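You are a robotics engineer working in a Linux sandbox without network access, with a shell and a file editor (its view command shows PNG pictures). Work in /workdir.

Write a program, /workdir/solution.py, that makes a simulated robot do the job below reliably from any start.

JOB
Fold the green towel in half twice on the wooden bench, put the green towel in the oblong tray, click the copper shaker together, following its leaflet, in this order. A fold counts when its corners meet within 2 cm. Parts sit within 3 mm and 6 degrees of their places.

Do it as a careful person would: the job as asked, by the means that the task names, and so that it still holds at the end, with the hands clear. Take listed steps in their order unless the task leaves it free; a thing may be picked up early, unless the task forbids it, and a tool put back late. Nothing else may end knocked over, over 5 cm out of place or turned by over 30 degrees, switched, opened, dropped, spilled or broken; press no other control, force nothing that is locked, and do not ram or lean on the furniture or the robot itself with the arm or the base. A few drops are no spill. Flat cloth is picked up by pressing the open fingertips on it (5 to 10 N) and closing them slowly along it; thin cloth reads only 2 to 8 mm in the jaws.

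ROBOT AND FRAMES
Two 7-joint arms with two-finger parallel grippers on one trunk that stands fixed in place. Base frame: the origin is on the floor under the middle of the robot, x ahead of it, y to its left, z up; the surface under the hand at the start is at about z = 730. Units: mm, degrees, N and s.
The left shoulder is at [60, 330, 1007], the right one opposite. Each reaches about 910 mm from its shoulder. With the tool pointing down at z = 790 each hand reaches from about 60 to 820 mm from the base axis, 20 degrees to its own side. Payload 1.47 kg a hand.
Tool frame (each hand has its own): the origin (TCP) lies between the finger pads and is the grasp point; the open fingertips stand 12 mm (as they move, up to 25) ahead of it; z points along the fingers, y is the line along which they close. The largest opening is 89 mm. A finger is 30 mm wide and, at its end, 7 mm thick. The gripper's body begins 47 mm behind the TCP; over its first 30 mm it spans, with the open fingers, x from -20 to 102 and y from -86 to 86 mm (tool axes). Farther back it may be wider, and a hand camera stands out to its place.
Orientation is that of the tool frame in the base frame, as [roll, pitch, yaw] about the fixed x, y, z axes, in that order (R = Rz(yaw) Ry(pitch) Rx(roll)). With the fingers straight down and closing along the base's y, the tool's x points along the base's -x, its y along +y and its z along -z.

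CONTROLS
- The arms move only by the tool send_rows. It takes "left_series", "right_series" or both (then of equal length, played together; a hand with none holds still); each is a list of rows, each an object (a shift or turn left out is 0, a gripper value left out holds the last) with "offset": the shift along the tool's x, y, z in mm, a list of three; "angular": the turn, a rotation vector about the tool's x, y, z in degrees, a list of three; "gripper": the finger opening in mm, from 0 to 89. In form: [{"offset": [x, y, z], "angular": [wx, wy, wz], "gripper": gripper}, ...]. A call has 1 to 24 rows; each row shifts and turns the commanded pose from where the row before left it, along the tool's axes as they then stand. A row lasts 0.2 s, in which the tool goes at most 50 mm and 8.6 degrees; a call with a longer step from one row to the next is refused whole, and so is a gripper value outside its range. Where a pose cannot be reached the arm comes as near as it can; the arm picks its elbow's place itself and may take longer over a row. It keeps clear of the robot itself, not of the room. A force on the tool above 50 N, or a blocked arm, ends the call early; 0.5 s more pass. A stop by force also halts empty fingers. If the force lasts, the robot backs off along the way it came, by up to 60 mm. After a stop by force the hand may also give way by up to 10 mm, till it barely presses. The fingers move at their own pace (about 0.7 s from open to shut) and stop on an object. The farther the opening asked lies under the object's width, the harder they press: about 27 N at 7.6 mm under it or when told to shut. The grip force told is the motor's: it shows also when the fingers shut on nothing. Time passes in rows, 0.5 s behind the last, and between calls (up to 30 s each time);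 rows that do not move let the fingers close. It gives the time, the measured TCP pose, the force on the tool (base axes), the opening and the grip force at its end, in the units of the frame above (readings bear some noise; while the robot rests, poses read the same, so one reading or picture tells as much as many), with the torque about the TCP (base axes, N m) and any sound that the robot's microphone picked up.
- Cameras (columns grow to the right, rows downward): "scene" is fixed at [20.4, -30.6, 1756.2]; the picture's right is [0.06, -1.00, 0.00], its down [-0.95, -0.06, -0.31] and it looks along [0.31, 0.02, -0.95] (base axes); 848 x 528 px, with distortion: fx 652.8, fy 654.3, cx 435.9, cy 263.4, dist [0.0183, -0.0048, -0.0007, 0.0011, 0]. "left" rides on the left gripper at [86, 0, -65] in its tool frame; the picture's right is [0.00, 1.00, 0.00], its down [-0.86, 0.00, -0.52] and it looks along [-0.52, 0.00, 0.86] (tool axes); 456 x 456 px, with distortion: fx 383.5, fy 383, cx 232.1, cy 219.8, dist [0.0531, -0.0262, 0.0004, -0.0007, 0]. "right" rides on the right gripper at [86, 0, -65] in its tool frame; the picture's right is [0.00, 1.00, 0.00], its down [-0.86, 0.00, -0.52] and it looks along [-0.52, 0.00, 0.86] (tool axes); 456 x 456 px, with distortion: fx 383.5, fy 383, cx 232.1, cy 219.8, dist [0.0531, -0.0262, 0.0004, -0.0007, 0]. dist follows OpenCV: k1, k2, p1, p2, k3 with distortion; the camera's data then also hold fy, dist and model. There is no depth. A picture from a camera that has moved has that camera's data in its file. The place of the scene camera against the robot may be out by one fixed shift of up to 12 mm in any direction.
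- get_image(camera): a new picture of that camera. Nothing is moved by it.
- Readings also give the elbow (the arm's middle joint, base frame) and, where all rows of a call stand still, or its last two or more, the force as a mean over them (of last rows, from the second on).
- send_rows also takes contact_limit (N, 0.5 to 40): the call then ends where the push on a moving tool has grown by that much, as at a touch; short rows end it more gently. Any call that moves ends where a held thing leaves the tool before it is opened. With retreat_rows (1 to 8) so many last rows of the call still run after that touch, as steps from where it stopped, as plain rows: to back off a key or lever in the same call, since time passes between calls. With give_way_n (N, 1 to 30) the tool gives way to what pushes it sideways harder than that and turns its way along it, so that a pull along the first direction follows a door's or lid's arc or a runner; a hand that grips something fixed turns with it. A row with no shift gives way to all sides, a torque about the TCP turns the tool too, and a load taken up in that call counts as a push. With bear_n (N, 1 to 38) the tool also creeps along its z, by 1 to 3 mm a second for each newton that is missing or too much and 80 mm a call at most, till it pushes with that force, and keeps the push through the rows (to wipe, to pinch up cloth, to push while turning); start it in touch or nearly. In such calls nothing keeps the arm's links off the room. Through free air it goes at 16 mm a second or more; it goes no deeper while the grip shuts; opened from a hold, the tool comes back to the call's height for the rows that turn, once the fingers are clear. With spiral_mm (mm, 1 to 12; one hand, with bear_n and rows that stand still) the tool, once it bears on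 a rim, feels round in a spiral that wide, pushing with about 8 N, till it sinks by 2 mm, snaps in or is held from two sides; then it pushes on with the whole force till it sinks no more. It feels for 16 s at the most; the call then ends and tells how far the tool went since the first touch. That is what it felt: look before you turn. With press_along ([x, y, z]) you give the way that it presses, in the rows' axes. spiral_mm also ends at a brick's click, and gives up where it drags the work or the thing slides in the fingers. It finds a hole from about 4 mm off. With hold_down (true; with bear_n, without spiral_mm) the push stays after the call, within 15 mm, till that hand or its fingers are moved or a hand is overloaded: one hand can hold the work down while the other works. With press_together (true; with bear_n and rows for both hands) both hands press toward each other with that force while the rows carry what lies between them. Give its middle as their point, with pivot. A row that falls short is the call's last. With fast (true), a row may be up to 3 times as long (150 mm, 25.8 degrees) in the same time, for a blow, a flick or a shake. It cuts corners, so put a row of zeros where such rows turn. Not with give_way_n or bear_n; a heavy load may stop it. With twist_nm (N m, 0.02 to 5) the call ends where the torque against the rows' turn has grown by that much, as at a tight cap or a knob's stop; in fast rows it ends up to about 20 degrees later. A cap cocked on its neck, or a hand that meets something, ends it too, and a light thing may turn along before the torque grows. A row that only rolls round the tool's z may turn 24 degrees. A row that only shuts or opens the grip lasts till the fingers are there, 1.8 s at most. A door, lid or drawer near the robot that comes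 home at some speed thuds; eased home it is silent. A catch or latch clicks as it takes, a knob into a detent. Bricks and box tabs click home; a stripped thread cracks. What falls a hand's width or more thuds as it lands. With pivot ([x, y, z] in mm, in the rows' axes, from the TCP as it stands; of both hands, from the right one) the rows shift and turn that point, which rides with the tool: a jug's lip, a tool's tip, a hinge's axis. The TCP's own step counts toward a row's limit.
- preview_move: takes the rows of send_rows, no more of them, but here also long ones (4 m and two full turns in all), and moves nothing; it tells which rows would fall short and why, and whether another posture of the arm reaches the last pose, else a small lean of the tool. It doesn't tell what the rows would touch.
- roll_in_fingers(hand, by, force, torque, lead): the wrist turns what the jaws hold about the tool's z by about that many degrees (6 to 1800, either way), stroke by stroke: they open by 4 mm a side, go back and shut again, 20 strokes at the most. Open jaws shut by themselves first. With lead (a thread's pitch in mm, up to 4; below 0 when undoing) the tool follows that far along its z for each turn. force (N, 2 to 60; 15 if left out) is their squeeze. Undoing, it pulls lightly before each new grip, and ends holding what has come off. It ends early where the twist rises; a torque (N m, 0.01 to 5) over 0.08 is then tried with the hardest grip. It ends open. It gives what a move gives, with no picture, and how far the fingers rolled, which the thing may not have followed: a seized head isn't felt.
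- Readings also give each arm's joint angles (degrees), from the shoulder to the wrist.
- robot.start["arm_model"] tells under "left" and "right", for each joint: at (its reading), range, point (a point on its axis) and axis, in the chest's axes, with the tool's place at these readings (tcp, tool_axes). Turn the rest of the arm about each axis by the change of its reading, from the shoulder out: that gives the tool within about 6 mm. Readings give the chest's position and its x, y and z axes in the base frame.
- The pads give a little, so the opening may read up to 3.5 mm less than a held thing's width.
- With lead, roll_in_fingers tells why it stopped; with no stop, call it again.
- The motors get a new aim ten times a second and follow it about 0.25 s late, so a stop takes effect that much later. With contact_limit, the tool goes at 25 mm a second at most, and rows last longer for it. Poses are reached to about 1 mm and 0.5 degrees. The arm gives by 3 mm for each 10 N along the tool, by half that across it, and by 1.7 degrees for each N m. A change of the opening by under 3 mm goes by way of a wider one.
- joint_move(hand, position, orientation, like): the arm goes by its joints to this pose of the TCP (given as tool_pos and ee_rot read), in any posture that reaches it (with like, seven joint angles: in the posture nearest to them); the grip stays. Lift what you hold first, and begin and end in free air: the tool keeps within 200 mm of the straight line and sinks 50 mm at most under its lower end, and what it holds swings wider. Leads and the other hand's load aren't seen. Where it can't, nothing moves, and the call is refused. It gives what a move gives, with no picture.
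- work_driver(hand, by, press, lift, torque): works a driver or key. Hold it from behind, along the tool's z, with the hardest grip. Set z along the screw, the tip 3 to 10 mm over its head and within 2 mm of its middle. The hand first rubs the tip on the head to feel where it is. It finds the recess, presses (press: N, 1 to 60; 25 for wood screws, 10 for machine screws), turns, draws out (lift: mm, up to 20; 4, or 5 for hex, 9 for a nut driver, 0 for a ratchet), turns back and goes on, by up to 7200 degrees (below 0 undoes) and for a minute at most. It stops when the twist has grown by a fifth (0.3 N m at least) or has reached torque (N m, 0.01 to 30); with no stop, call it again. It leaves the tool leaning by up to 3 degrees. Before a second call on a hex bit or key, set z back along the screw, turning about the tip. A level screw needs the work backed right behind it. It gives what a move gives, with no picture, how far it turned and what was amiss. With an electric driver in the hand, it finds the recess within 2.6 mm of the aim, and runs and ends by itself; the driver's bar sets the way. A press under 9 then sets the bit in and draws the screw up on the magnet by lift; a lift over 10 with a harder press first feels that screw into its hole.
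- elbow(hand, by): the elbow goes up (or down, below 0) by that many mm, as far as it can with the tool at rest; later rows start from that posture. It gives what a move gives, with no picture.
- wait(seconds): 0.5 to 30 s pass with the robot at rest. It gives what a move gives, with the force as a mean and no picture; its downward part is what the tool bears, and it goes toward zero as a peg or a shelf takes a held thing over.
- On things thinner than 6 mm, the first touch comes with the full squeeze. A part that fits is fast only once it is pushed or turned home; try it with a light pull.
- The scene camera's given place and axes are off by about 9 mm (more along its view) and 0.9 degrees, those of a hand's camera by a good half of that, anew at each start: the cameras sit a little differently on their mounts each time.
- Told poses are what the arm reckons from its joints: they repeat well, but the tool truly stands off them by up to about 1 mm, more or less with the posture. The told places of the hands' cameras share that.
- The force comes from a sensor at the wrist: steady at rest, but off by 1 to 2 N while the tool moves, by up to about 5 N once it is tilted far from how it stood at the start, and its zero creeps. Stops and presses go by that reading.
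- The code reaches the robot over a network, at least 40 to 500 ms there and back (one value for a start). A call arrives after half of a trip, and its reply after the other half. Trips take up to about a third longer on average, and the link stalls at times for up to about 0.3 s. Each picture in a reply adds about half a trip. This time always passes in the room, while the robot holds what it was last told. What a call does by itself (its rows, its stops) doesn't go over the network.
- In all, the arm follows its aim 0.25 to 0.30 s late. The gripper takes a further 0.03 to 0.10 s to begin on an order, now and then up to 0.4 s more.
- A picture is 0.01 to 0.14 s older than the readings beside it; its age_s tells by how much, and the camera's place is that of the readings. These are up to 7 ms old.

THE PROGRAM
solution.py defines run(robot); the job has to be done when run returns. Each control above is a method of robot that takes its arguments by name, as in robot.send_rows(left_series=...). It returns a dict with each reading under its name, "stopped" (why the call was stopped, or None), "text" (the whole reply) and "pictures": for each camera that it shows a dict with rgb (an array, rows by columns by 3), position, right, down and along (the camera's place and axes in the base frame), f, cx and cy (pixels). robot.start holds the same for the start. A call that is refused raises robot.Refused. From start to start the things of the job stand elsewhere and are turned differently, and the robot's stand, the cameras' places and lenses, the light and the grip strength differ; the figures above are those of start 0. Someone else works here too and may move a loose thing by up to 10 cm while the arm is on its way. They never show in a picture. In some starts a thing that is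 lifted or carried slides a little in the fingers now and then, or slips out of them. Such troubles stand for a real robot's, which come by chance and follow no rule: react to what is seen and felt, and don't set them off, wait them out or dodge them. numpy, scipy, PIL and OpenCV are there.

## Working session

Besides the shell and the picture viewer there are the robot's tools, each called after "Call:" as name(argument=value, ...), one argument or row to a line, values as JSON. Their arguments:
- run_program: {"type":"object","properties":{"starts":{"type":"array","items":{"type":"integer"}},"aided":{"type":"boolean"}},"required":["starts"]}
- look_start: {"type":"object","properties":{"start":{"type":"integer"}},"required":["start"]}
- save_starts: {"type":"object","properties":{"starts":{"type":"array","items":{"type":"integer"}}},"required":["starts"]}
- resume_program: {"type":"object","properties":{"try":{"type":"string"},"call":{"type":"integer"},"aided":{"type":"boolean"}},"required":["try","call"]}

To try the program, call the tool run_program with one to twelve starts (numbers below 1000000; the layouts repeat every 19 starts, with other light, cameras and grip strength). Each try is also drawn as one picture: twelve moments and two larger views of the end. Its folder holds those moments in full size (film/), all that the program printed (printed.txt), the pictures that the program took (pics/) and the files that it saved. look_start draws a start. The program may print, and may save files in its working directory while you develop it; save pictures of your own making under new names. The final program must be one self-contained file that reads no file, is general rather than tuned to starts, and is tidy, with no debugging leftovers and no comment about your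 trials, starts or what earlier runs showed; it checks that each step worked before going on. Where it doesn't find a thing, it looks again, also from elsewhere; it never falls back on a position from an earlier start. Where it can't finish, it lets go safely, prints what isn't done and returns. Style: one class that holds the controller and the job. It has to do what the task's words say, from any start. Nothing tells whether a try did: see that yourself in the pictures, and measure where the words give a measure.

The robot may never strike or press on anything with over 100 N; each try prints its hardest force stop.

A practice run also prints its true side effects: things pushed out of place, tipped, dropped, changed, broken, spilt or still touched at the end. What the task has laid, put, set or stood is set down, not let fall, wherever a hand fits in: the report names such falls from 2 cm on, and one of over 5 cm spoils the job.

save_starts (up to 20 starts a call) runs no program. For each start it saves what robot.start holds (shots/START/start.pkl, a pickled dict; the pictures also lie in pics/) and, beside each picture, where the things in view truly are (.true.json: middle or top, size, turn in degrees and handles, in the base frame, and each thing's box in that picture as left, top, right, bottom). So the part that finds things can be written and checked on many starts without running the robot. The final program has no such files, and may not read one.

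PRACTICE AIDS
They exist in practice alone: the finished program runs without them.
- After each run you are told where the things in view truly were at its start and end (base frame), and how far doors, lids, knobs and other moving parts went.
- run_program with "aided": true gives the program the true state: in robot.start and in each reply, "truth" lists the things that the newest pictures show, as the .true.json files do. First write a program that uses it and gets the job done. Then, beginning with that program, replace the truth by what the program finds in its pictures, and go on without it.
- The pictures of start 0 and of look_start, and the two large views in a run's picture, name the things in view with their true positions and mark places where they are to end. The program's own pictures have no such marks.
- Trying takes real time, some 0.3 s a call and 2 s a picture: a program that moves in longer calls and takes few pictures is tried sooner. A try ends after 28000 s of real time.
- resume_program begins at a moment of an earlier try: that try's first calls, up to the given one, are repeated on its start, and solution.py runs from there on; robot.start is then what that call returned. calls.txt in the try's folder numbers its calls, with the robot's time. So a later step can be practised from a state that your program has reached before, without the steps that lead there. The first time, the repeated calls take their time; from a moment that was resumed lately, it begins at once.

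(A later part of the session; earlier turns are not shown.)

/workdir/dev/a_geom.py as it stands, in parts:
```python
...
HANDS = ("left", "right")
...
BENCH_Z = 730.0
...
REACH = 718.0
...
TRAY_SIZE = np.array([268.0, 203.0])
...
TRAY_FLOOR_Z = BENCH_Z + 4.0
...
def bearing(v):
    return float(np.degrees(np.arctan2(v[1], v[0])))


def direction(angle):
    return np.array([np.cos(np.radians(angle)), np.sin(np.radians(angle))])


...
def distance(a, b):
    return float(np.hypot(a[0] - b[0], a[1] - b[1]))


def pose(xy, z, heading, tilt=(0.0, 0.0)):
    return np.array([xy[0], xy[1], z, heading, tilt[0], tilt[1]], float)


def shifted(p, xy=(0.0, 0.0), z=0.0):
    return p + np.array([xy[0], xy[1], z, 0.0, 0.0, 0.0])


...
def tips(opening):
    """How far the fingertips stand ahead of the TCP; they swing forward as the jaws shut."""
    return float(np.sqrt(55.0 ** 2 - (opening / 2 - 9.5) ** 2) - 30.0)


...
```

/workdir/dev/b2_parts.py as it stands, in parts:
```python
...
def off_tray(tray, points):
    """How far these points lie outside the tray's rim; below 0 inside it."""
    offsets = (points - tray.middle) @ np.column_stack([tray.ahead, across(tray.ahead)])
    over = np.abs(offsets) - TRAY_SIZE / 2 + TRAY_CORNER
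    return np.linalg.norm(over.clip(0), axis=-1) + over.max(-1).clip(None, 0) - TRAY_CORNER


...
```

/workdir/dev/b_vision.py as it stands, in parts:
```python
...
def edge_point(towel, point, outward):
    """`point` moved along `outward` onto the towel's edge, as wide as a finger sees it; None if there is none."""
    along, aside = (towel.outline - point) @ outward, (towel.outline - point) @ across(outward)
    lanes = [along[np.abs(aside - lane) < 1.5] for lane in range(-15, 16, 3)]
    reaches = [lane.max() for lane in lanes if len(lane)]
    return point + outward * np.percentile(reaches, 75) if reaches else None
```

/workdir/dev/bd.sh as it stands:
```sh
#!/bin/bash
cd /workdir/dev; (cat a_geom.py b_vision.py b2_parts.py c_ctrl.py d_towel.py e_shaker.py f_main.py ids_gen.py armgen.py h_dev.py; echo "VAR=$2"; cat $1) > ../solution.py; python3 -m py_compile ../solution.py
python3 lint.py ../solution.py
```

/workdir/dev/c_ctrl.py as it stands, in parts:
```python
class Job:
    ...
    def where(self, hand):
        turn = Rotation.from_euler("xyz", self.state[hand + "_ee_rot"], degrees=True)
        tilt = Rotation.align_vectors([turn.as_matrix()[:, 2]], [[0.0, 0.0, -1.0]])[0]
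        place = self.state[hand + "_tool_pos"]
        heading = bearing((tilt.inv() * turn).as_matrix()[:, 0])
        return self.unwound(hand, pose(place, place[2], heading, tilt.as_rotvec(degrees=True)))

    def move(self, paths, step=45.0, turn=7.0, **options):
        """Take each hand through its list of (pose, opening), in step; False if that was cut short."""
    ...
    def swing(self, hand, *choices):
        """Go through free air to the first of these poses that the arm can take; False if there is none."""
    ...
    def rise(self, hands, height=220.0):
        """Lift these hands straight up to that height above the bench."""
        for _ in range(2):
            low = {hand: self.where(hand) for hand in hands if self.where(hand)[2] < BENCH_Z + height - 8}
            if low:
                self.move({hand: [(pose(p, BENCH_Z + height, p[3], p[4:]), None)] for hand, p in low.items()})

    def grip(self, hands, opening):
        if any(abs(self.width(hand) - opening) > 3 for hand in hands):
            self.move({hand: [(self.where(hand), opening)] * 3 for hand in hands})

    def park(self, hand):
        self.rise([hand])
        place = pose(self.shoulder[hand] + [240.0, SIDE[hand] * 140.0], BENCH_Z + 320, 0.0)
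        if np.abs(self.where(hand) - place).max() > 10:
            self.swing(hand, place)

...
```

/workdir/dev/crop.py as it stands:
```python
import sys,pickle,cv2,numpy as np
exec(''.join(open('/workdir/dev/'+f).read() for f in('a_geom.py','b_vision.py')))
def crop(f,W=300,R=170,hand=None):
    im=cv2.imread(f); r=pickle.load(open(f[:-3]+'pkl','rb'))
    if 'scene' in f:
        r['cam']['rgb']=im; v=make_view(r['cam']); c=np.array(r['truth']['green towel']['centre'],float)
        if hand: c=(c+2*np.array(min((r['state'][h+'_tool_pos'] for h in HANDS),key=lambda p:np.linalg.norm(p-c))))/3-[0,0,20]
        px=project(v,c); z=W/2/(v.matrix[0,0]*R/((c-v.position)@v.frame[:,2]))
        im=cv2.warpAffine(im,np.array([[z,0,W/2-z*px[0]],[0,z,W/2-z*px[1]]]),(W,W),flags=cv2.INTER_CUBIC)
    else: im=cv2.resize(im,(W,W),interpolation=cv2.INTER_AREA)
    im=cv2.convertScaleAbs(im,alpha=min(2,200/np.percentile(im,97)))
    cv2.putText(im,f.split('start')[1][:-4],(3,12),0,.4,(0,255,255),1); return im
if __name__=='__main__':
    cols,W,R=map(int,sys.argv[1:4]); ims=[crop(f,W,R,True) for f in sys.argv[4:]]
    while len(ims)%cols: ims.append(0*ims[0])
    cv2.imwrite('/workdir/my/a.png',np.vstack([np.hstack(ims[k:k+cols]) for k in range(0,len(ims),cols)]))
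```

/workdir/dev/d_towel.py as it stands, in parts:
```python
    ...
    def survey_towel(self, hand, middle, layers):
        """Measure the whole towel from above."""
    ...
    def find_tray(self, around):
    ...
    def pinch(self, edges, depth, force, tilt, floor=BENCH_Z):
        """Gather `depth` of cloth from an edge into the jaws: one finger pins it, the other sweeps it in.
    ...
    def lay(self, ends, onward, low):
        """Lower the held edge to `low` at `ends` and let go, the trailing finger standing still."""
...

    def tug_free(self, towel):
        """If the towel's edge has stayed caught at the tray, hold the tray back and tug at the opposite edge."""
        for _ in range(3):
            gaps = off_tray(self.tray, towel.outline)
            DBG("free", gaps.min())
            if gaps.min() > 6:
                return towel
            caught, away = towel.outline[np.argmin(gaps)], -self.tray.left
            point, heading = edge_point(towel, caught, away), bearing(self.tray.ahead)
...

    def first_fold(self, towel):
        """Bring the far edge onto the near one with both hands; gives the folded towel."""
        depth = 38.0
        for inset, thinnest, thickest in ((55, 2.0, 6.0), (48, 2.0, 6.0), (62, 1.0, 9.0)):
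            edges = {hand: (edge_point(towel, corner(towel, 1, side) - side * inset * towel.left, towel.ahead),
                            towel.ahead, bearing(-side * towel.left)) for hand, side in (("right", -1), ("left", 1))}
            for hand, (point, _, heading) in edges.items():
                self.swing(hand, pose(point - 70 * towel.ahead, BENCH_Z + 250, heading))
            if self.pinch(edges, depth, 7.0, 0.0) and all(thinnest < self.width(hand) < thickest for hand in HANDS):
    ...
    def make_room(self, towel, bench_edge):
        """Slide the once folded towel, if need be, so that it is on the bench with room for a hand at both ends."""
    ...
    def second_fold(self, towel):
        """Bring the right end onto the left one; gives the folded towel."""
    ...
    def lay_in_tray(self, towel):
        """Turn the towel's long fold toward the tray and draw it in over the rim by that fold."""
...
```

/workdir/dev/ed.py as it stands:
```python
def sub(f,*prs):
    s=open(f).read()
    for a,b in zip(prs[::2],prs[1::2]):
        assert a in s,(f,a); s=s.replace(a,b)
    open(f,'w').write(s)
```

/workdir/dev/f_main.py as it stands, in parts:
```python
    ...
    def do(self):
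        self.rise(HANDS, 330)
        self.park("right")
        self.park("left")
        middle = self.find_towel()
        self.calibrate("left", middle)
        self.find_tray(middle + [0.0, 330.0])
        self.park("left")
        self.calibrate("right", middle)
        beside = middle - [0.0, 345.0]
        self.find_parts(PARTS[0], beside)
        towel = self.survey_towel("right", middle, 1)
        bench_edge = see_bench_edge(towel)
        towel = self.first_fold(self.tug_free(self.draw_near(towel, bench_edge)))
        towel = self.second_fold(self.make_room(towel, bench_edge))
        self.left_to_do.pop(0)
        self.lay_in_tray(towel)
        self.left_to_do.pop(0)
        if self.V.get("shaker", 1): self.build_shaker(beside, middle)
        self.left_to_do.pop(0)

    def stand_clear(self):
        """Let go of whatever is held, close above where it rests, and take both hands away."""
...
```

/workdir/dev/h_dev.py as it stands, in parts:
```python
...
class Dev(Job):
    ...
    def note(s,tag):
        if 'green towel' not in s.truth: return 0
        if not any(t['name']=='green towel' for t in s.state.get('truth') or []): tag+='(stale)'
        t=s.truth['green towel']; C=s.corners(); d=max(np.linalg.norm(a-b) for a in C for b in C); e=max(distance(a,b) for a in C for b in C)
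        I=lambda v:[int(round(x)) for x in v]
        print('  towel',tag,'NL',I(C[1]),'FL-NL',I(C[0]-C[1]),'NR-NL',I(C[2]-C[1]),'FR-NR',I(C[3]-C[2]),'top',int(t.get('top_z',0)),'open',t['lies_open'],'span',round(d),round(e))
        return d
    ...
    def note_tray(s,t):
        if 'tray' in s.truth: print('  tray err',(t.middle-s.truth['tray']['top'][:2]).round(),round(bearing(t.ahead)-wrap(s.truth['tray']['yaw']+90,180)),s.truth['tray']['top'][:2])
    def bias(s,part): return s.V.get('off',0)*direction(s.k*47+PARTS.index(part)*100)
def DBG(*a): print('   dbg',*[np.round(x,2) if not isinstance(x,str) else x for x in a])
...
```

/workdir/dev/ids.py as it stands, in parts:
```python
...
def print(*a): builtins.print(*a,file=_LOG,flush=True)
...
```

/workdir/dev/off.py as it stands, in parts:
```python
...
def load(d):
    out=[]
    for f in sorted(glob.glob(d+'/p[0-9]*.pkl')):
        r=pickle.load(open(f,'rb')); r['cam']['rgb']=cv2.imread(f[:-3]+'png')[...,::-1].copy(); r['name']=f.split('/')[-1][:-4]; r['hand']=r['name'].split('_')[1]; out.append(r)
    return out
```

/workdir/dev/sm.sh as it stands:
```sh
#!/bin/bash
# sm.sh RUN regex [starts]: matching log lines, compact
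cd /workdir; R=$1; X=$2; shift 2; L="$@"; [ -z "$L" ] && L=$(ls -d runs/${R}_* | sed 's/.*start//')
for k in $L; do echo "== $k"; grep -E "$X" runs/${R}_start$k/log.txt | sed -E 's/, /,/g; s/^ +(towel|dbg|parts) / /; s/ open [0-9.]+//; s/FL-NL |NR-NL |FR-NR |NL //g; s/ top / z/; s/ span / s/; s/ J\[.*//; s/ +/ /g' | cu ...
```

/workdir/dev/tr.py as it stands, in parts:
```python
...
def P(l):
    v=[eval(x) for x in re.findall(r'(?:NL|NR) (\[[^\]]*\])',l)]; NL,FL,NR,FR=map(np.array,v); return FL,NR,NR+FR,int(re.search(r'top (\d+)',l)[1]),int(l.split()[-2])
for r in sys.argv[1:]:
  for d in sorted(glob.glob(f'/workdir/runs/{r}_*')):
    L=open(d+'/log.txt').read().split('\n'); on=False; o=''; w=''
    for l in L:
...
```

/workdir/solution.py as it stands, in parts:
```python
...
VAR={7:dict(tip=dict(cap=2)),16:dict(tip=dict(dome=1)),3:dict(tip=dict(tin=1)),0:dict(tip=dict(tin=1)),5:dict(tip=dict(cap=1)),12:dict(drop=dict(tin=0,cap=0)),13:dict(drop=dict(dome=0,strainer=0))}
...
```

View /workdir/my/a.png

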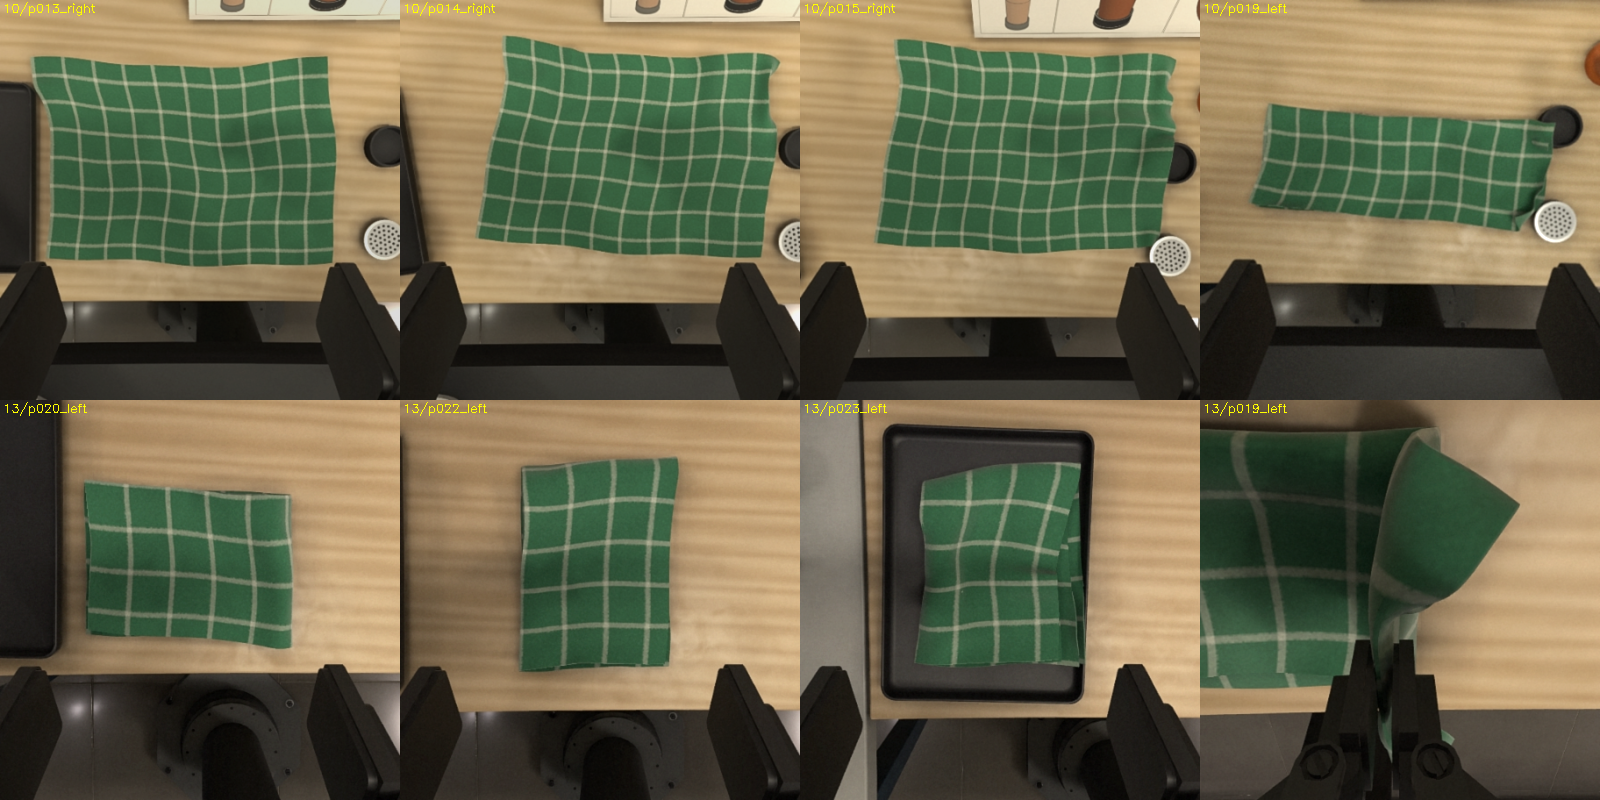

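```bash
cd /workdir/dev
cat > st.py <<'E'
"""st.py RUN...: corner offsets (FL, FR, NR against NL) per stage"""
import re,sys,glob,numpy as np
def P(l):
    v=[eval(x) for x in re.findall(r'(?:NL|NR) (\[[^\]]*\])',l)]; NL,FL,NR,FR=map(np.array,v); return NL,np.array([FL,NR+FR,NR]),int(l.split()[-2])
S={k:[] for k in('FOLD1','FOLD2','pre','TRAY')}; verbose='-v' in sys.argv
for r in [a for a in sys.argv[1:] if a!='-v']:
  for d in sorted(glob.glob(f'/workdir/runs/{r}_*')):
    g={}; ty=None
    for l in open(d+'/log.txt'):
        if 'tray err' in l: ty=eval(l[l.rindex('['):])
        if not l.startswith('  towel'): continue
        t=l.split()[1].replace('(stale)','')
        if t in('FOLD1','FOLD2','TRAY'): g[t]=P(l)
        if t=='slid' and 'FOLD2' in g: g['pre']=P(l)
    if 'FOLD1' in g: o=g['FOLD1'][1]; g['FOLD1']=(0,np.array([o[0],o[1]-o[2],0*o[2]]),int(max(np.linalg.norm(o[0]),np.linalg.norm(o[1]-o[2]))))
    for k in g: S[k].append(np.append(g[k][1].ravel(),g[k][2]))
    if 'TRAY' in g: print(d.split('/')[-1].replace('start',''),'spans',[g[k][2] for k in S],'NL in tray',(g['TRAY'][0]-[*ty,730]).astype(int),*([str(g[k][1].tolist()).replace(' ','') for k in('pre','TRAY')] if verbose else []))
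np.set_printoptions(precision=1,suppress=True,linewidth=150)
for k,v in S.items(): print(k,len(v),'mean',np.mean(v,0),'sd',np.std(v,0))
E
python3 st.py -v 032 035
```

```text
032_1 spans [12, 15, 14, 14] NL in tray [-97 -59   5] [[-2,-5,2],[-12,-6,5],[-7,0,9]] [[-4,-2,1],[-14,-2,3],[-7,-2,7]]
032_11 spans [11, 14, 13, 15] NL in tray [-99 -57   5] [[-1,-9,1],[-9,-4,4],[-1,1,9]] [[-5,-3,2],[-14,2,4],[-4,5,10]]
032_17 spans [11, 15, 15, 8] NL in tray [-98 -63   5] [[1,-10,1],[1,-13,3],[7,-11,8]] [[-3,2,1],[-4,-2,3],[2,1,7]]
032_18 spans [8, 11, 11, 8] NL in tray [-93 -71   5] [[1,-7,1],[-2,-5,2],[6,-7,6]] [[-3,-1,2],[-5,-1,3],[3,-3,5]]
032_2 spans [17, 15, 14, 13] NL in tray [-100  -53    5] [[-3,-5,1],[-10,-2,4],[-4,7,9]] [[-5,-2,2],[-13,0,3],[-7,7,9]]
032_4 spans [15, 14, 14, 17] NL in tray [-103  -67    5] [[-2,-12,0],[-4,-10,2],[3,-3,10]] [[-3,2,1],[-5,4,2],[5,13,10]]
032_6 spans [14, 14, 15, 13] NL in tray [-99 -53   5] [[-1,-13,0],[-6,-13,3],[1,-5,6]] [[-5,6,2],[-11,7,3],[-4,9,5]]
032_8 spans [9, 11, 10, 9] NL in tray [-95 -67   5] [[0,-6,2],[2,-7,3],[6,-5,7]] [[-4,-2,2],[-3,0,3],[2,2,7]]
032_9 spans [10, 9, 10, 9] NL in tray [-102  -64    5] [[0,-8,2],[-5,-6,6],[2,-1,7]] [[-3,0,2],[-7,1,5],[0,4,7]]
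035_0 spans [14, 12, 13, 15] NL in tray [-97 -59   5] [[1,-13,2],[-3,-8,4],[3,-2,8]] [[-4,-4,2],[-9,3,3],[-5,9,9]]
035_12 spans [8, 12, 11, 11] NL in tray [-103  -65    5] [[2,-6,1],[2,-3,5],[8,-2,8]] [[-2,-1,2],[-1,1,3],[4,7,7]]
035_13 spans [8, 8, 9, 27] NL in tray [-94 -96  24] [[0,-4,2],[0,2,3],[4,2,7]] [[-3,5,-5],[0,21,-13],[3,25,-10]]
035_16 spans [11, 23, 23, 16] NL in tray [-95 -65   5] [[-2,-4,2],[6,-14,3],[17,-14,7]] [[-6,0,1],[0,-5,5],[8,-3,8]]
035_3 spans [12, 12, 12, 9] NL in tray [-102  -59    5] [[1,-10,1],[0,-11,3],[4,-6,9]] [[-3,0,2],[-4,-2,3],[2,1,9]]
035_5 spans [8, 9, 10, 16] NL in tray [-88 -71   5] [[2,-7,2],[-4,-8,4],[2,-7,7]] [[-4,4,1],[-13,8,3],[-8,8,5]]
035_7 spans [13, 13, 12, 15] NL in tray [-100  -59    5] [[-4,-4,2],[-8,0,4],[-4,6,8]] [[-7,1,2],[-13,4,3],[-8,9,9]]
FOLD1 18 mean [-6.6  0.7  5.9 -7.2 10.6  6.3  0.   0.   0.  16.1] sd [ 4.2  2.5  1.8  9.9 11.3  4.5  0.   0.   0.  14. ]
FOLD2 16 mean [-7.5  0.6  1.4 -6.6  3.4  3.6 -2.7 -2.4  7.9 12.9] sd [3.2 1.9 0.7 4.8 4.9 1.1 5.6 5.6 1.1 3.4]
pre 16 mean [-0.4 -7.7  1.4 -3.2 -6.8  3.6  2.9 -2.9  7.8 12.9] sd [1.7 3.1 0.7 4.8 4.6 1.1 5.5 5.4 1.1 3.2]
TRAY 16 mean [-4.   0.3  1.2 -7.2  2.4  2.2 -0.9  5.8  6.5 13.4] sd [1.3 2.8 1.7 5.  5.8 4.  5.  6.8 4.6 4.6]
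```

```bash
cd /workdir/dev; W=110 ./sm.sh 035 '^  parts (found|unseen|INJECT|gripped|left|pressed|touch|spiral)|dbg aside' 12 16
```

```text
== 12
 found 0.91 (0,0.0) 5 tin [471,-272,730,818] t0
 found 0.93 (0,0.0) 5 tin [471,-272,730,818] t0
 gripped w55.9 tin [471,-273,730,818] t0
 INJECT tin [431,-341,717,797] t86
 found 0.84 (86,np.float64(228.0)) 5 tin [431,-341,717,797] t86
 aside 86 228.0 228.0 14 86 5.81 [ 581.99 -120.48 778.15]
 gripped w55.2 tin [431,-341,716,797] t86
 left tin [587,-131,730,818] t0
 found 0.59 (0,0.0) 5 tin [587,-131,730,818] t0
 found 0.99 (0,0.0) 5 tin [587,-131,730,818] t0
 gripped w57.5 tin [587,-132,730,818] t0
 touch 14.7 tin [598,-332,746,837] t2 | boot [593,-329,730,748] t0
 spiral 0.9 tin [595,-326,734,823] t1 | boot [594,-326,730,748] t0
 gripped w57.3 strainer [492,-373,730,744] t0
 touch -7.1 strainer [596,-326,815,829] t0 | tin [595,-326,734,822] t0
 pressed -0.0 snaps 0 strainer [595,-326,810,823] t0
 gripped w63.7 dome [708,-353,731,774] t0
 touch -13.0 dome [595,-326,812,855] t0 | strainer [595,-326,810,824] t0
 pressed 0.7 snaps 1 dome [597,-326,812,855] t0
 gripped w33.1 cap [629,-421,730,749] t0
 INJECT cap [685,-388,730,749] t180
 found 1.00 (0,0.0) 2 cap [685,-388,730,749] t180
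 aside 180 0.0 -50.39 21 89 24.34 [ 580.91 -118.21 755.08]
 gripped w33.6 cap [685,-388,730,749] t180
 left cap [728,-394,730,749] t180
 found 1.00 (0,0.0) 2 cap [728,-394,730,749] t180
 aside 180 0.0 -125.46 21 89 19.32 [ 580.91 -118.21 755.08]
 gripped w33.6 cap [728,-394,730,749] t180
 left cap [586,-138,726,767] t91
 found 0.85 (91,np.float64(294.0)) 2 cap [586,-138,726,767] t91
 aside 91 -66.0 -66.0 21 91 12.48 [ 580.82 -118.03 754.47]
 gripped w33.1 cap [587,-138,727,766] t91
 left cap [589,-129,730,749] t0
 found 0.85 (0,0.0) 2 cap [589,-129,730,749] t0
 gripped w33.1 cap [589,-129,730,749] t0
 touch -9.9 cap [597,-326,844,863] t0 | dome [597,-326,812,855] t0
 pressed 0.3 snaps 1 cap [599,-326,843,862] t0
== 16
 found 0.99 (0,0.0) 5 tin [456,-278,730,818] t0
 found 0.98 (0,0.0) 5 tin [456,-278,730,818] t0
 gripped w57.6 tin [456,-278,730,818] t0
 touch -13.6 tin [472,-176,734,822] t0 | boot [472,-175,730,748] t0
 gripped w57.6 strainer [361,-130,730,744] t0
 touch -6.6 strainer [472,-175,815,829] t0 | tin [472,-176,734,822] t0
 pressed -0.1 snaps 0 strainer [472,-175,810,823] t0
 gripped w63.7 dome [625,-163,731,774] t0
 INJECT dome [644,-115,730,773] t0
 found 0.96 (0,0.0) 3 dome [644,-115,730,773] t0
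 gripped w62.7 dome [644,-116,730,773] t0
 found 0.86 (118,np.float64(0.0)) 3 dome [534,-150,705,800] t122
 aside 118 0.0 0.0 28 100 11.05 [437.67 22.37 752.57]
 gripped w64.0 dome [534,-151,705,800] t122
 left dome [454,5,730,773] t180
 found 0.92 (180,0.0) 3 dome [454,5,730,773] t180
 aside 180 0.0 40.14 0 62 56.06 [438.29 21.79 766.58]
 gripped w63.2 dome [456,4,730,773] t180
 left dome [448,-3,711,794] t122
 found 0.75 (118,np.float64(333.0)) 3 dome [448,-3,711,794] t122
 aside 118 333.0 333.0 28 100 34.62 [437.67 22.37 752.57]
 gripped w62.7 dome [448,-4,709,795] t121
 left dome [458,3,730,773] t0
 found 0.90 (0,0.0) 3 dome [458,3,730,773] t0
 gripped w62.7 dome [458,2,730,773] t0
 touch -12.2 dome [473,-175,812,855] t0 | strainer [472,-175,810,824] t0
 pressed 0.7 snaps 1 dome [474,-175,812,855] t0
 gripped w33.3 cap [635,-246,730,749] t0
 touch -10.4 cap [476,-174,844,864] t1 | dome [475,-174,812,855] t0
 pressed 0.6 snaps 1 cap [475,-173,843,862] t0
```

```bash
cd /workdir; for k in 13 5 7; do echo == $k; awk '/slide<lay_in_tray/{on=1} /find_parts/{if(on)exit} on' runs/035_start$k/log.txt | grep -E '^#|tray err' | grep -vE 'PIC|view_from|slide' | sed -E 's/ J\[.*//; s/, /,/g' | cut -c1-140; done; python3 dev/crop.py 4 400 170 $(for k in 0 12 13 16 3 5 7; do ls runs/035_start$k/$(grep -B1 -A0 -E 'PIC.*find_tray' runs/035_start$k/log.txt >/dev/null; grep -E 'PIC.*survey_towel' runs/035_start$k/log.txt | tail -1 | cut -d' ' -f3).png; done)
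```

```text
== 13
#95 [lay_in_tray<do] joint_move t=185.0 l [550.7,70.2,900.0] [2,0,0] F[-0.1,0.0,0.2] w88.8 g0.2
#96 [touch<pinch]  t=186.9 l [550.7,81.2,757.6] [2,-2,0] F[0.1,0.0,0.2] w72.0 g0.0
#97 [touch<pinch] B t=189.3 l [551.2,80.3,749.8] [2,-2,0] F[-2.5,2.0,9.1] w73.2 g3.3
#98 [pinch<lay_in_tray] B t=193.5 l [555.0,45.5,758.3] [2,-2,0] F[-0.3,2.9,10.6] w10.5 g22.9
#99 [lay_in_tray<do]  t=195.0 l [551.4,44.5,798.1] [-2,0,0] F[0.0,0.1,-0.4] w10.0 g21.7
#100 [lay_in_tray<do]  t=200.4 l [557.5,277.2,804.2] [-2,0,0] F[0.1,-0.1,-0.1] w10.0 g21.9
#101 [lay_in_tray<do]  t=201.8 l [558.7,315.9,804.4] [-2,0,0] F[0.0,0.1,-0.2] w10.0 g21.3
#102 [lay<lay_in_tray]  t=203.8 l [558.5,347.7,767.8] [-2,0,0] F[-0.2,-0.5,0.2] w10.0 g21.6
#103 [lay<lay_in_tray]  t=206.4 l [559.0,369.7,826.9] [-1,0,0] F[0.0,0.1,0.0] w43.5 g0.1
  tray err [ 1. -1.] 0 [557.0,325.0]
#110 [park<build_shaker] joint_move t=214.2 l [299.9,470.3,1049.8] [0,0,0] F[0.1,0.1,-0.1] w88.5 g0.0
== 5
#95 [lay_in_tray<do] joint_move t=217.8 l [504.5,109.5,899.9] [3,0,0] F[1.2,-0.1,-0.2] w88.7 g0.0
#96 [touch<pinch]  t=219.9 l [502.4,121.7,756.9] [3,-2,0] F[1.0,-0.1,-0.1] w71.7 g0.1
#97 [touch<pinch] B t=222.6 l [504.4,120.1,749.5] [2,-2,0] F[-1.8,0.4,10.2] w72.8 g4.2
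#98 [pinch<lay_in_tray] B t=227.1 l [507.8,84.6,757.8] [3,-2,0] F[0.5,1.4,9.2] w10.5 g26.7
#99 [lay_in_tray<do]  t=228.9 l [504.3,85.0,797.8] [0,0,0] F[0.8,-0.4,-0.4] w9.9 g25.1
#100 [lay_in_tray<do]  t=234.6 l [507.9,318.2,803.7] [0,0,0] F[1.1,-0.7,0.2] w9.9 g25.2
#101 [lay_in_tray<do]  t=236.3 l [508.0,356.7,804.3] [0,0,0] F[1.0,-0.6,0.0] w9.9 g25.4
#102 [lay<lay_in_tray]  t=238.5 l [505.9,387.8,767.9] [0,0,0] F[1.2,-1.5,1.1] w9.9 g25.3
#103 [lay<lay_in_tray]  t=241.4 l [505.6,409.4,826.5] [0,0,0] F[0.7,-0.5,0.2] w43.9 g0.1
  tray err [ 0. -0.] 0 [504.0,365.0]
#110 [park<build_shaker] joint_move t=251.2 l [299.9,470.5,1050.9] [0,0,0] F[0.9,-0.5,0.1] w88.7 g0.0
== 7
#95 [lay_in_tray<do] joint_move t=211.2 l [463.0,209.8,899.9] [1,0,0] F[0.1,0.2,-0.2] w88.8 g0.0
#96 [touch<pinch]  t=213.3 l [462.9,219.1,757.5] [1,-2,0] F[0.0,0.2,-0.1] w71.6 g0.2
#97 [touch<pinch] B t=216.0 l [463.8,218.5,749.5] [1,-2,0] F[-3.2,0.8,10.7] w73.2 g3.0
#98 [pinch<lay_in_tray] B t=220.5 l [466.4,183.7,759.0] [1,-2,0] F[0.0,1.7,10.4] w9.2 g18.5
#99 [lay_in_tray<do]  t=222.3 l [463.0,183.4,798.5] [-1,0,0] F[-0.1,-0.2,-0.6] w6.4 g11.5
#100 [lay_in_tray<do]  t=228.0 l [472.0,416.0,804.4] [-2,0,0] F[-0.1,0.1,0.1] w6.4 g11.6
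#101 [lay_in_tray<do]  t=229.7 l [473.0,454.6,805.3] [-2,0,0] F[-0.1,-0.1,-0.2] w6.4 g12.0
#102 [lay<lay_in_tray]  t=232.0 l [475.4,484.3,768.8] [-2,0,0] F[0.0,-0.8,2.7] w6.8 g12.7
#103 [lay<lay_in_tray]  t=234.8 l [473.3,507.9,825.8] [-2,0,0] F[-0.1,-0.1,-0.1] w44.5 g0.1
  tray err [-1.  0.] 0 [474.0,464.0]
#110 [park<build_shaker] joint_move t=244.7 l [299.8,469.9,1050.7] [0,0,0] F[-0.1,0.2,0.1] w88.4 g0.0
```

View /workdir/my/a.png

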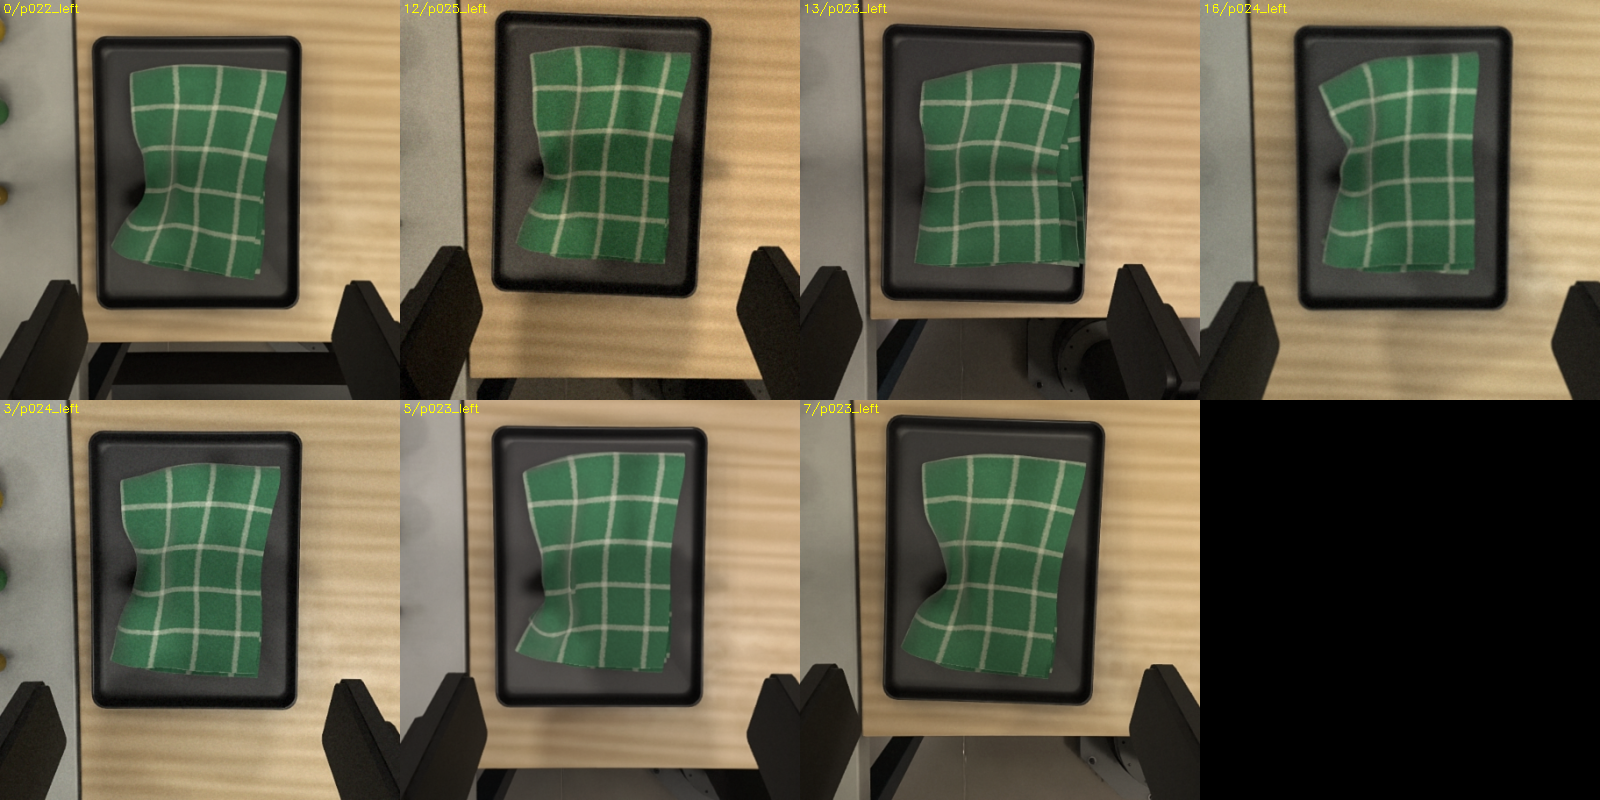

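```bash
cd /workdir/dev; cat g6.py; cat ed.py; cat mock.py; sed -n '/#28/,/#38/p' ../runs/035_start10/log.txt | sed -E 's/ J\[.*//; s/, /,/g' | cut -c1-150; sed -n 34,40p ../runs/035_start10/calls.txt | cut -c1-100; python3 - <<'E'
import pickle
for n in('p005_left','p013_right','p016_left'):
    r=pickle.load(open(f'/workdir/runs/035_start10/{n}.pkl','rb')); print(n,r['mount'].round(3).tolist(),r['truth']['tray'])
E
```

```text
def run(robot):
    s=Dev(robot); s.V=VAR; s.mount['right']=np.array(VAR['mr']); s.mount['left']=np.array(VAR['ml'])
    tray=SimpleNamespace(middle=np.array([432.,407.]),ahead=direction(-1.5),left=direction(88.5))
    towel=s.survey_towel('right',np.array([451.,80.]),1)
    gaps=off_tray(tray,towel.outline); caught=towel.outline[np.argmin(gaps)]; DBG('caught',caught,gaps.min(),towel.outline[gaps<7].mean(0))
    point=edge_point(towel,np.array([568.,308.]),-towel.left); hd=bearing(towel.ahead)
    hold=pose(tray.middle+[100,-45],0,0)
    s.swing('right',pose(point+20*towel.left,BENCH_Z+180,hd)); s.swing('left',pose(hold,BENCH_Z+180,0))
    s.pinch({'right':(point,-towel.left,hd)},38,7.0,0.0)
    s.touch({'left':hold},70.0,10,BENCH_Z+5)
    s.move({'left':[(s.where('left'),None)]*8},bear_n=30,hold_down=True)
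    p=shifted(s.where('right'),z=10); s.move({'right':[(p,0)]})
    top=0
    for k in range(1,14):
        ok=s.move({'right':[(shifted(p,-6*k*towel.left),0)]*3}); f=s.state['right_force'][1]; s.note(f'pull {6*k} F{f}'); top=max(top,f)
        if top>5 and f<top/3 or f>34 or s.width('right')<0.5: break
    s.lay({'right':s.where('right')},-towel.left,BENCH_Z+8); s.rise(HANDS); s.park('left')
    towel=s.survey_towel('right',np.array([451.,60.]),1); DBG('free',off_tray(tray,towel.outline).min()); s.note('END')
def sub(f,*prs):
    s=open(f).read()
    for a,b in zip(prs[::2],prs[1::2]):
        assert a in s,(f,a); s=s.replace(a,b)
    open(f,'w').write(s)
"""Crude stand-in robot: integrates rows, replays saved pictures nearest in pose. Only to catch exceptions."""
import sys,runpy,pickle,numpy as np,os,glob
from scipy.spatial.transform import Rotation as R
sys.path.insert(0,'/workdir/dev'); from off import load
class Robot:
    class Refused(Exception): pass
    def __init__(s,k,dirs):
        s.start=pickle.load(open(f'/workdir/shots/{k}/start.pkl','rb')); s.P=[r for d in dirs for r in load(d)]
        s.s={a:b for a,b in s.start.items() if a not in('pictures','arm_model')}; s.s.update(stopped=None,text='',truth=list(s.P[-1]['truth'].values())); s.n=0; s.i=-1
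    def r(s):
        s.n+=1; assert s.n<3000; return dict(s.s)
    def send_rows(s,**a):
        L={len(v) for k,v in a.items() if k.endswith('series')}; assert len(L)==1 and 0<max(L)<=24,L
        for h in('left','right'):
            for row in a.get(h+'_series',[]):
                assert np.linalg.norm(row['offset'])<=50 and np.linalg.norm(row['angular'])<=8.6 and 0<=row.get('gripper',0)<=89,row
                q=R.from_euler('xyz',s.s[h+'_ee_rot'],degrees=True)
                s.s[h+'_tool_pos']=(s.s[h+'_tool_pos']+q.apply(row['offset'])).tolist(); s.s[h+'_ee_rot']=(q*R.from_rotvec(row['angular'],degrees=True)).as_euler('xyz',degrees=True).tolist()
                if 'gripper' in row: g=row['gripper']; s.s[h+'_grip_width']={38:57,43:63,14:33,0:4}.get(g,g); s.s[h+'_grasp_force']=20*(g in(38,43,14,0))
        return s.r()
    def joint_move(s,hand,position,orientation,like=None):
        s.s[hand+'_tool_pos']=position; s.s[hand+'_ee_rot']=orientation; return s.r()
    def wait(s,seconds): return s.r()
    def get_image(s,camera):
        C=[(i,r) for i,r in enumerate(s.P) if r['hand']==camera]
        def d(x):
            i,r=x; pen=0.01*((i-s.i-1)%1000)
            if camera=='scene': return pen
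            t=r['state']; return pen+np.linalg.norm(np.subtract(t[camera+'_tool_pos'],s.s[camera+'_tool_pos']))+100*(R.from_euler('xyz',t[camera+'_ee_rot'],degrees=True).inv()*R.from_euler('xyz',s.s[camera+'_ee_rot'],degrees=True)).magnitude()
        if camera=='scene' and s.n>20: p=dict(s.start['pictures'][camera]); p['rgb']=0*p['rgb']; return dict(s.r(),pictures={camera:p})
        if not C: return dict(s.r(),pictures={camera:s.start['pictures'][camera]})
        s.i,r=min(C,key=d); s.s['truth']=list(r['truth'].values())
        return dict(s.r(),pictures={camera:r['cam']})
os.makedirs('/tmp/mock',exist_ok=True); os.chdir('/tmp/mock')
k=sys.argv[1]; rb=Robot(k,[f'/workdir/runs/{x}_start{k}' for x in sys.argv[2:]])
runpy.run_path('/workdir/solution.py')['run'](rb); print('mock calls',rb.n)
#28 [slide<shift_towel] joint_move t=60.1 r [374.3,-38.4,909.9] [89,0,0] F[0.0,0.2,0.4] w88.7 g0.1
#29 [slide<shift_towel] joint_move t=62.1 l [380.1,240.7,909.5] [-91,0,0] F[-0.2,-0.7,0.7] w88.7 g0.0
#30 [touch<slide]  t=64.1 l [380.6,242.1,763.6] [-91,0,0] F[-0.5,-0.7,0.3] w70.1 g0.1
#31 [touch<slide] B t=66.7 l [381.3,242.0,750.0] [-91,0,0] F[-1.3,-0.2,5.6] w70.7 g1.4
#32 [slide<shift_towel] B t=68.1 l [380.1,221.0,750.2] [-91,0,0] F[0.0,0.4,4.4] w70.4 g0.4
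#33 [rise<slide]  t=69.9 l [378.8,219.6,948.2] [-91,0,0] F[-0.5,-0.5,0.3] w70.1 g0.1
  towel slid [ -1. -21.] NL [315,299,731] FL-NL [287,14,2] NR-NL [-6,-420,0] FR-NR [298,15,1] top 737 open 0.98 span 524 524
#34 [park<draw_near] joint_move t=71.8 l [299.2,470.7,1050.1] [0,0,0] F[-0.7,-0.3,0.1] w70.1 g0.0
#35 [grip<view_from_above]  t=73.6 r [374.5,-59.7,947.6] [89,0,0] F[-0.1,0.0,0.2] w88.7 g0.1
#36 [view_from_above<survey_towel] joint_move t=77.0 r [391.9,76.2,1121.7] [0,0,-28] F[-0.3,0.2,0.2] w88.7 g0.1
#37 PIC p013_right view_from_above<survey_towel
   dbg free -0.9
#38 [tug_free<do] joint_move t=79.1 r [548.0,-91.6,910.4] [-1,0,0] F[0.2,0.6,-0.2] w88.7 g0.0
34 71.8 s joint_move
35 73.6 s send_rows
36 77.0 s joint_move
37 77.2 s get_image
38 79.1 s joint_move
39 81.2 s joint_move
40 83.3 s send_rows
p005_left [0.131, 2.243, -1.36, 0.162, -0.33, 0.11] {'name': 'tray', 'top': [432.0, 408.0, 734.0], 'size': [194.0, 259.0], 'yaw': -91.0}
p013_right [4.516, -0.549, -3.552, -0.043, 0.031, 0.248] {'name': 'tray', 'top': [432.0, 408.0, 734.0], 'size': [194.0, 259.0], 'yaw': -91.0}
p016_left [0.131, 2.243, -1.36, 0.162, -0.33, 0.11] {'name': 'tray', 'top': [420.0, 457.0, 734.0], 'size': [194.0, 259.0], 'yaw': -82.0}
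```

```bash
cd /workdir/dev; cp d_towel.py d_towel_035.py; python3 - <<'E'
s=open('d_towel.py').read()
a=s.index('    def tug_free'); b=s.index('    def first_fold')
new='''    def pull_tray_off(self, towel, caught):
        """Hold the towel close to where it is caught, pull the tray off it by the rim and set the tray back."""
        tray, outward = self.tray, np.sign((caught - towel.middle) @ towel.ahead) * towel.ahead
        for inset in range(110, 300, 10):
            point = edge_point(towel, caught - inset * towel.left, outward)
            if distance(point, self.shoulder["right"]) < REACH - 10:
                break
        along = np.clip((caught - tray.middle) @ tray.ahead, -98.0, 98.0)
        rim = pose(tray.middle + along * tray.ahead + (TRAY_SIZE[1] / 2 - 2) * tray.left,
                   TRAY_FLOOR_Z + 4 + tips(19), bearing(tray.ahead))
        self.swing("right", pose(point - 70 * outward, BENCH_Z + 220, bearing(towel.left)))
        self.swing("left", shifted(rim, z=150))
        if (self.move({"left": [(shifted(rim, z=up), 44.0) for up in (60, 20, 0)]}, step=25)
                and self.pinch({"right": (point, outward, bearing(towel.left))}, 38.0, 7.0, 0.0)):
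            self.move({"right": [(shifted(self.where("right"), z=5), 0.0)] * 3, "left": [(rim, 0.0)] * 3})
            hardest = 0.0
            for gone in range(4, 49, 4):
                moved = self.move({"left": [(shifted(rim, gone * tray.left), 0.0)]})
                pull = tray.left @ self.state["right_force"][:2]
                hardest = max(hardest, pull)
                self.note(f"tug {gone} {pull:.1f}")
                if not moved or pull < hardest / 3 - 2 or pull > 38:
                    break
            self.move({"left": [(shifted(rim, min(gone, 16) * tray.left), 0.0)]}, step=8)
        self.grip(["left"], 44.0)
        self.lay({"right": self.where("right")}, outward, BENCH_Z + 8)
        self.rise(HANDS)

    def free_towel(self, towel):
        """Make sure that the towel's edge has not stayed caught at the tray; gives the towel as it then lies."""
        for _ in range(4):
            gaps = off_tray(self.tray, towel.outline)
            DBG("free", gaps.min())
            if gaps.min() > 6:
                return towel
            self.pull_tray_off(towel, towel.outline[np.argmin(gaps)])
            self.note("freed")
            self.park("right")
            self.find_tray(self.tray.middle)
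            self.park("left")
            towel = self.survey_towel("right", towel.middle, 1)
        raise RuntimeError("the towel does not come free of the tray")

'''
open('d_towel.py','w').write(s[:a]+new+s[b:])
from ed import sub
sub('f_main.py','self.tug_free(','self.free_towel(')
E
cat > g8.py <<'E'
def run(robot):
    s=Dev(robot); s.V=VAR; s.mount['right']=np.array([4.516, -0.549, -3.552, -0.043, 0.031, 0.248]); s.mount['left']=np.array([0.131, 2.243, -1.36, 0.162, -0.33, 0.11])
    s.tray=SimpleNamespace(middle=np.array([432.,407.]),ahead=direction(-1.5),left=direction(88.5))
    s.places=dict(boot=np.array([480.3,-191.5]),strainer=np.array([348.3,-188.5]))
    try:
        towel=s.survey_towel('right',np.array([451.,80.]),1)
        towel=s.first_fold(s.free_towel(towel))
        if VAR.get('more'): s.lay_in_tray(s.second_fold(s.make_room(towel,259)))
        print('ALL OK')
    except (RuntimeError,robot.Refused) as e: print('FAIL',e)
    s.stand_clear()
E
./bd.sh g8.py "dict()"; python3 mock.py 10 035; grep -E 'FAIL|pull_tray' /tmp/mock/log.txt | sed -E 's/ F\[.*//' | head -8
```

```text
mock calls 54
#3 [pull_tray_off<free_towel] joint_move t=0.0 r [525.5, 126.4, 950.0] [89, 0, 0]
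#4 [pull_tray_off<free_towel] joint_move t=0.0 l [532.6, 503.9, 913.0] [-2, 0, 0]
#5 [pull_tray_off<free_towel]  t=0.0 l [532.6, 503.9, 763.0] [-2, 0, 0]
#8 [pinch<pull_tray_off] B t=0.0 r [557.5, 126.0, 763.7] [89, 0, 0]
#9 [pull_tray_off<free_towel]  t=0.0 l [532.6, 503.9, 763.0] [-2, 0, 0]
#10 [pull_tray_off<free_towel]  t=0.0 l [532.7, 507.9, 763.0] [-2, 0, 0]
#11 [pull_tray_off<free_towel]  t=0.0 l [532.8, 511.9, 763.0] [-2, 0, 0]
#12 [pull_tray_off<free_towel]  t=0.0 l [532.9, 515.9, 763.0] [-1, 0, 0]
```

Call:
resume_program(
  try="035_start10",
  call=37,
  aided=true,
)

```text
start 10: the program ran to its end; ended at 297 s after 131 calls; force stops 0; side effects: none; picture: runs/036_start10/film.png
truly, at the start (base frame, mm): green towel middle [451.0, 96.0, 731.0], its own corners [[603.0, 313.0, 731.0], [307.0, 310.0, 734.0], [302.0, -111.0, 731.0], [602.0, -110.0, 732.0]], 100% lying open; wooden bench top [549.0, -201.0, 730.0], turned 90.0 degrees; tray top [432.0, 408.0, 734.0], turned -91.0 degrees; shaker boot middle [479.0, -192.0, 739.0], turned -111.0 degrees; shaker tin middle [436.0, -315.0, 774.0], turned -77.0 degrees; strainer middle [346.0, -190.0, 737.0], turned 67.0 degrees; shaker dome middle [568.0, -259.0, 751.0], turned -180.0 degrees; shaker cap middle [281.0, -282.0, 739.0], turned -101.0 degrees; blue box inner wall middle [428.0, -401.0, 731.0], turned to 0.0 degrees (shut 90.0, open 0.0); blue box wall top middle [428.0, -428.0, 731.0], turned to -0.0 degrees (shut 90.0, open 0.0); blue box front wall middle [428.0, -455.0, 731.0], turned to -0.0 degrees (shut 90.0, open 0.0); blue box right front ear middle [313.0, -454.0, 731.0], turned to -0.0 degrees (shut 90.0, open 0.0); shaker leaflet middle [752.0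, -120.0, 863.0], turned -90.0 degrees; brandy middle [612.0, -380.0, 739.0], turned -90.0 degrees; blue box left front ear middle [544.0, -454.0, 731.0], turned to -0.0 degrees (shut 90.0, open 0.0); oblong tray middle [432.0, 408.0, 740.0], turned -91.0 degrees
truly, at the end (base frame, mm): green towel middle [464.0, 172.0, 734.0], its own corners [[568.0, 393.0, 736.0], [316.0, 369.0, 731.0], [346.0, -50.0, 731.0], [633.0, 27.0, 732.0]], 87% lying open; wooden bench top [549.0, -201.0, 730.0], turned 90.0 degrees; tray top [425.0, 504.0, 734.0], turned -98.0 degrees; shaker boot middle [479.0, -192.0, 739.0], turned -111.0 degrees; shaker tin middle [436.0, -315.0, 774.0], turned -77.0 degrees; strainer middle [346.0, -190.0, 737.0], turned 67.0 degrees; shaker dome middle [568.0, -259.0, 751.0], turned -180.0 degrees; shaker cap middle [281.0, -282.0, 739.0], turned -101.0 degrees; blue box right front ear middle [313.0, -454.0, 731.0], turned to -0.0 degrees (shut 90.0, open 0.0); blue box right side middle [313.0, -566.0, 731.0], turned to 0.0 degrees (shut 90.0, open 0.0); oblong tray middle [425.0, 504.0, 740.0], turned -98.0 degrees; blue box front wall middle [428.0, -455.0, 731.0], turned to -0.0 degrees (shut 90.0, open 0.0); blue box wall top middle [428.0, -428.0, 731.0], turned to -0.0 degrees (shut 90.0, open 0.0); blue box inner wall middle [428.0, -401.0, 731.0], turned to 0.0 degrees (shut 90.0, open 0.0); blue box middle [428.0, -566.0, 731.0], turned -180.0 degrees; ring handle middle [405.0, 647.0, 760.0], turned 92.0 degrees
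truly, parts that move: blue box inner wall turns from 90 (shut) to 0 (open) degrees: 0 at the start, 0 to 0 on the way, 0 at the end; blue box wall top turns from 90 (shut) to 0 (open) degrees: -0 at the start, -0 to -0 on the way, -0 at the end; blue box front wall turns from 90 (shut) to 0 (open) degrees: -0 at the start, -0 to -0 on the way, -0 at the end; blue box right front ear turns from 90 (shut) to 0 (open) degrees: -0 at the start, -0 to -0 on the way, -0 at the end; blue box left front ear turns from 90 (shut) to 0 (open) degrees: -0 at the start, -0 to -0 on the way, -0 at the end; blue box right side turns from 90 (shut) to 0 (open) degrees: 0 at the start, 0 to 0 on the way, 0 at the end; blue box right back ear turns from 90 (shut) to 0 (open) degrees: 0 at the start, 0 to 0 on the way, 0 at the end; blue box back wall turns from 90 (shut) to 0 (open) degrees: -0 at the start, -0 to -0 on the way, -0 at the end
```

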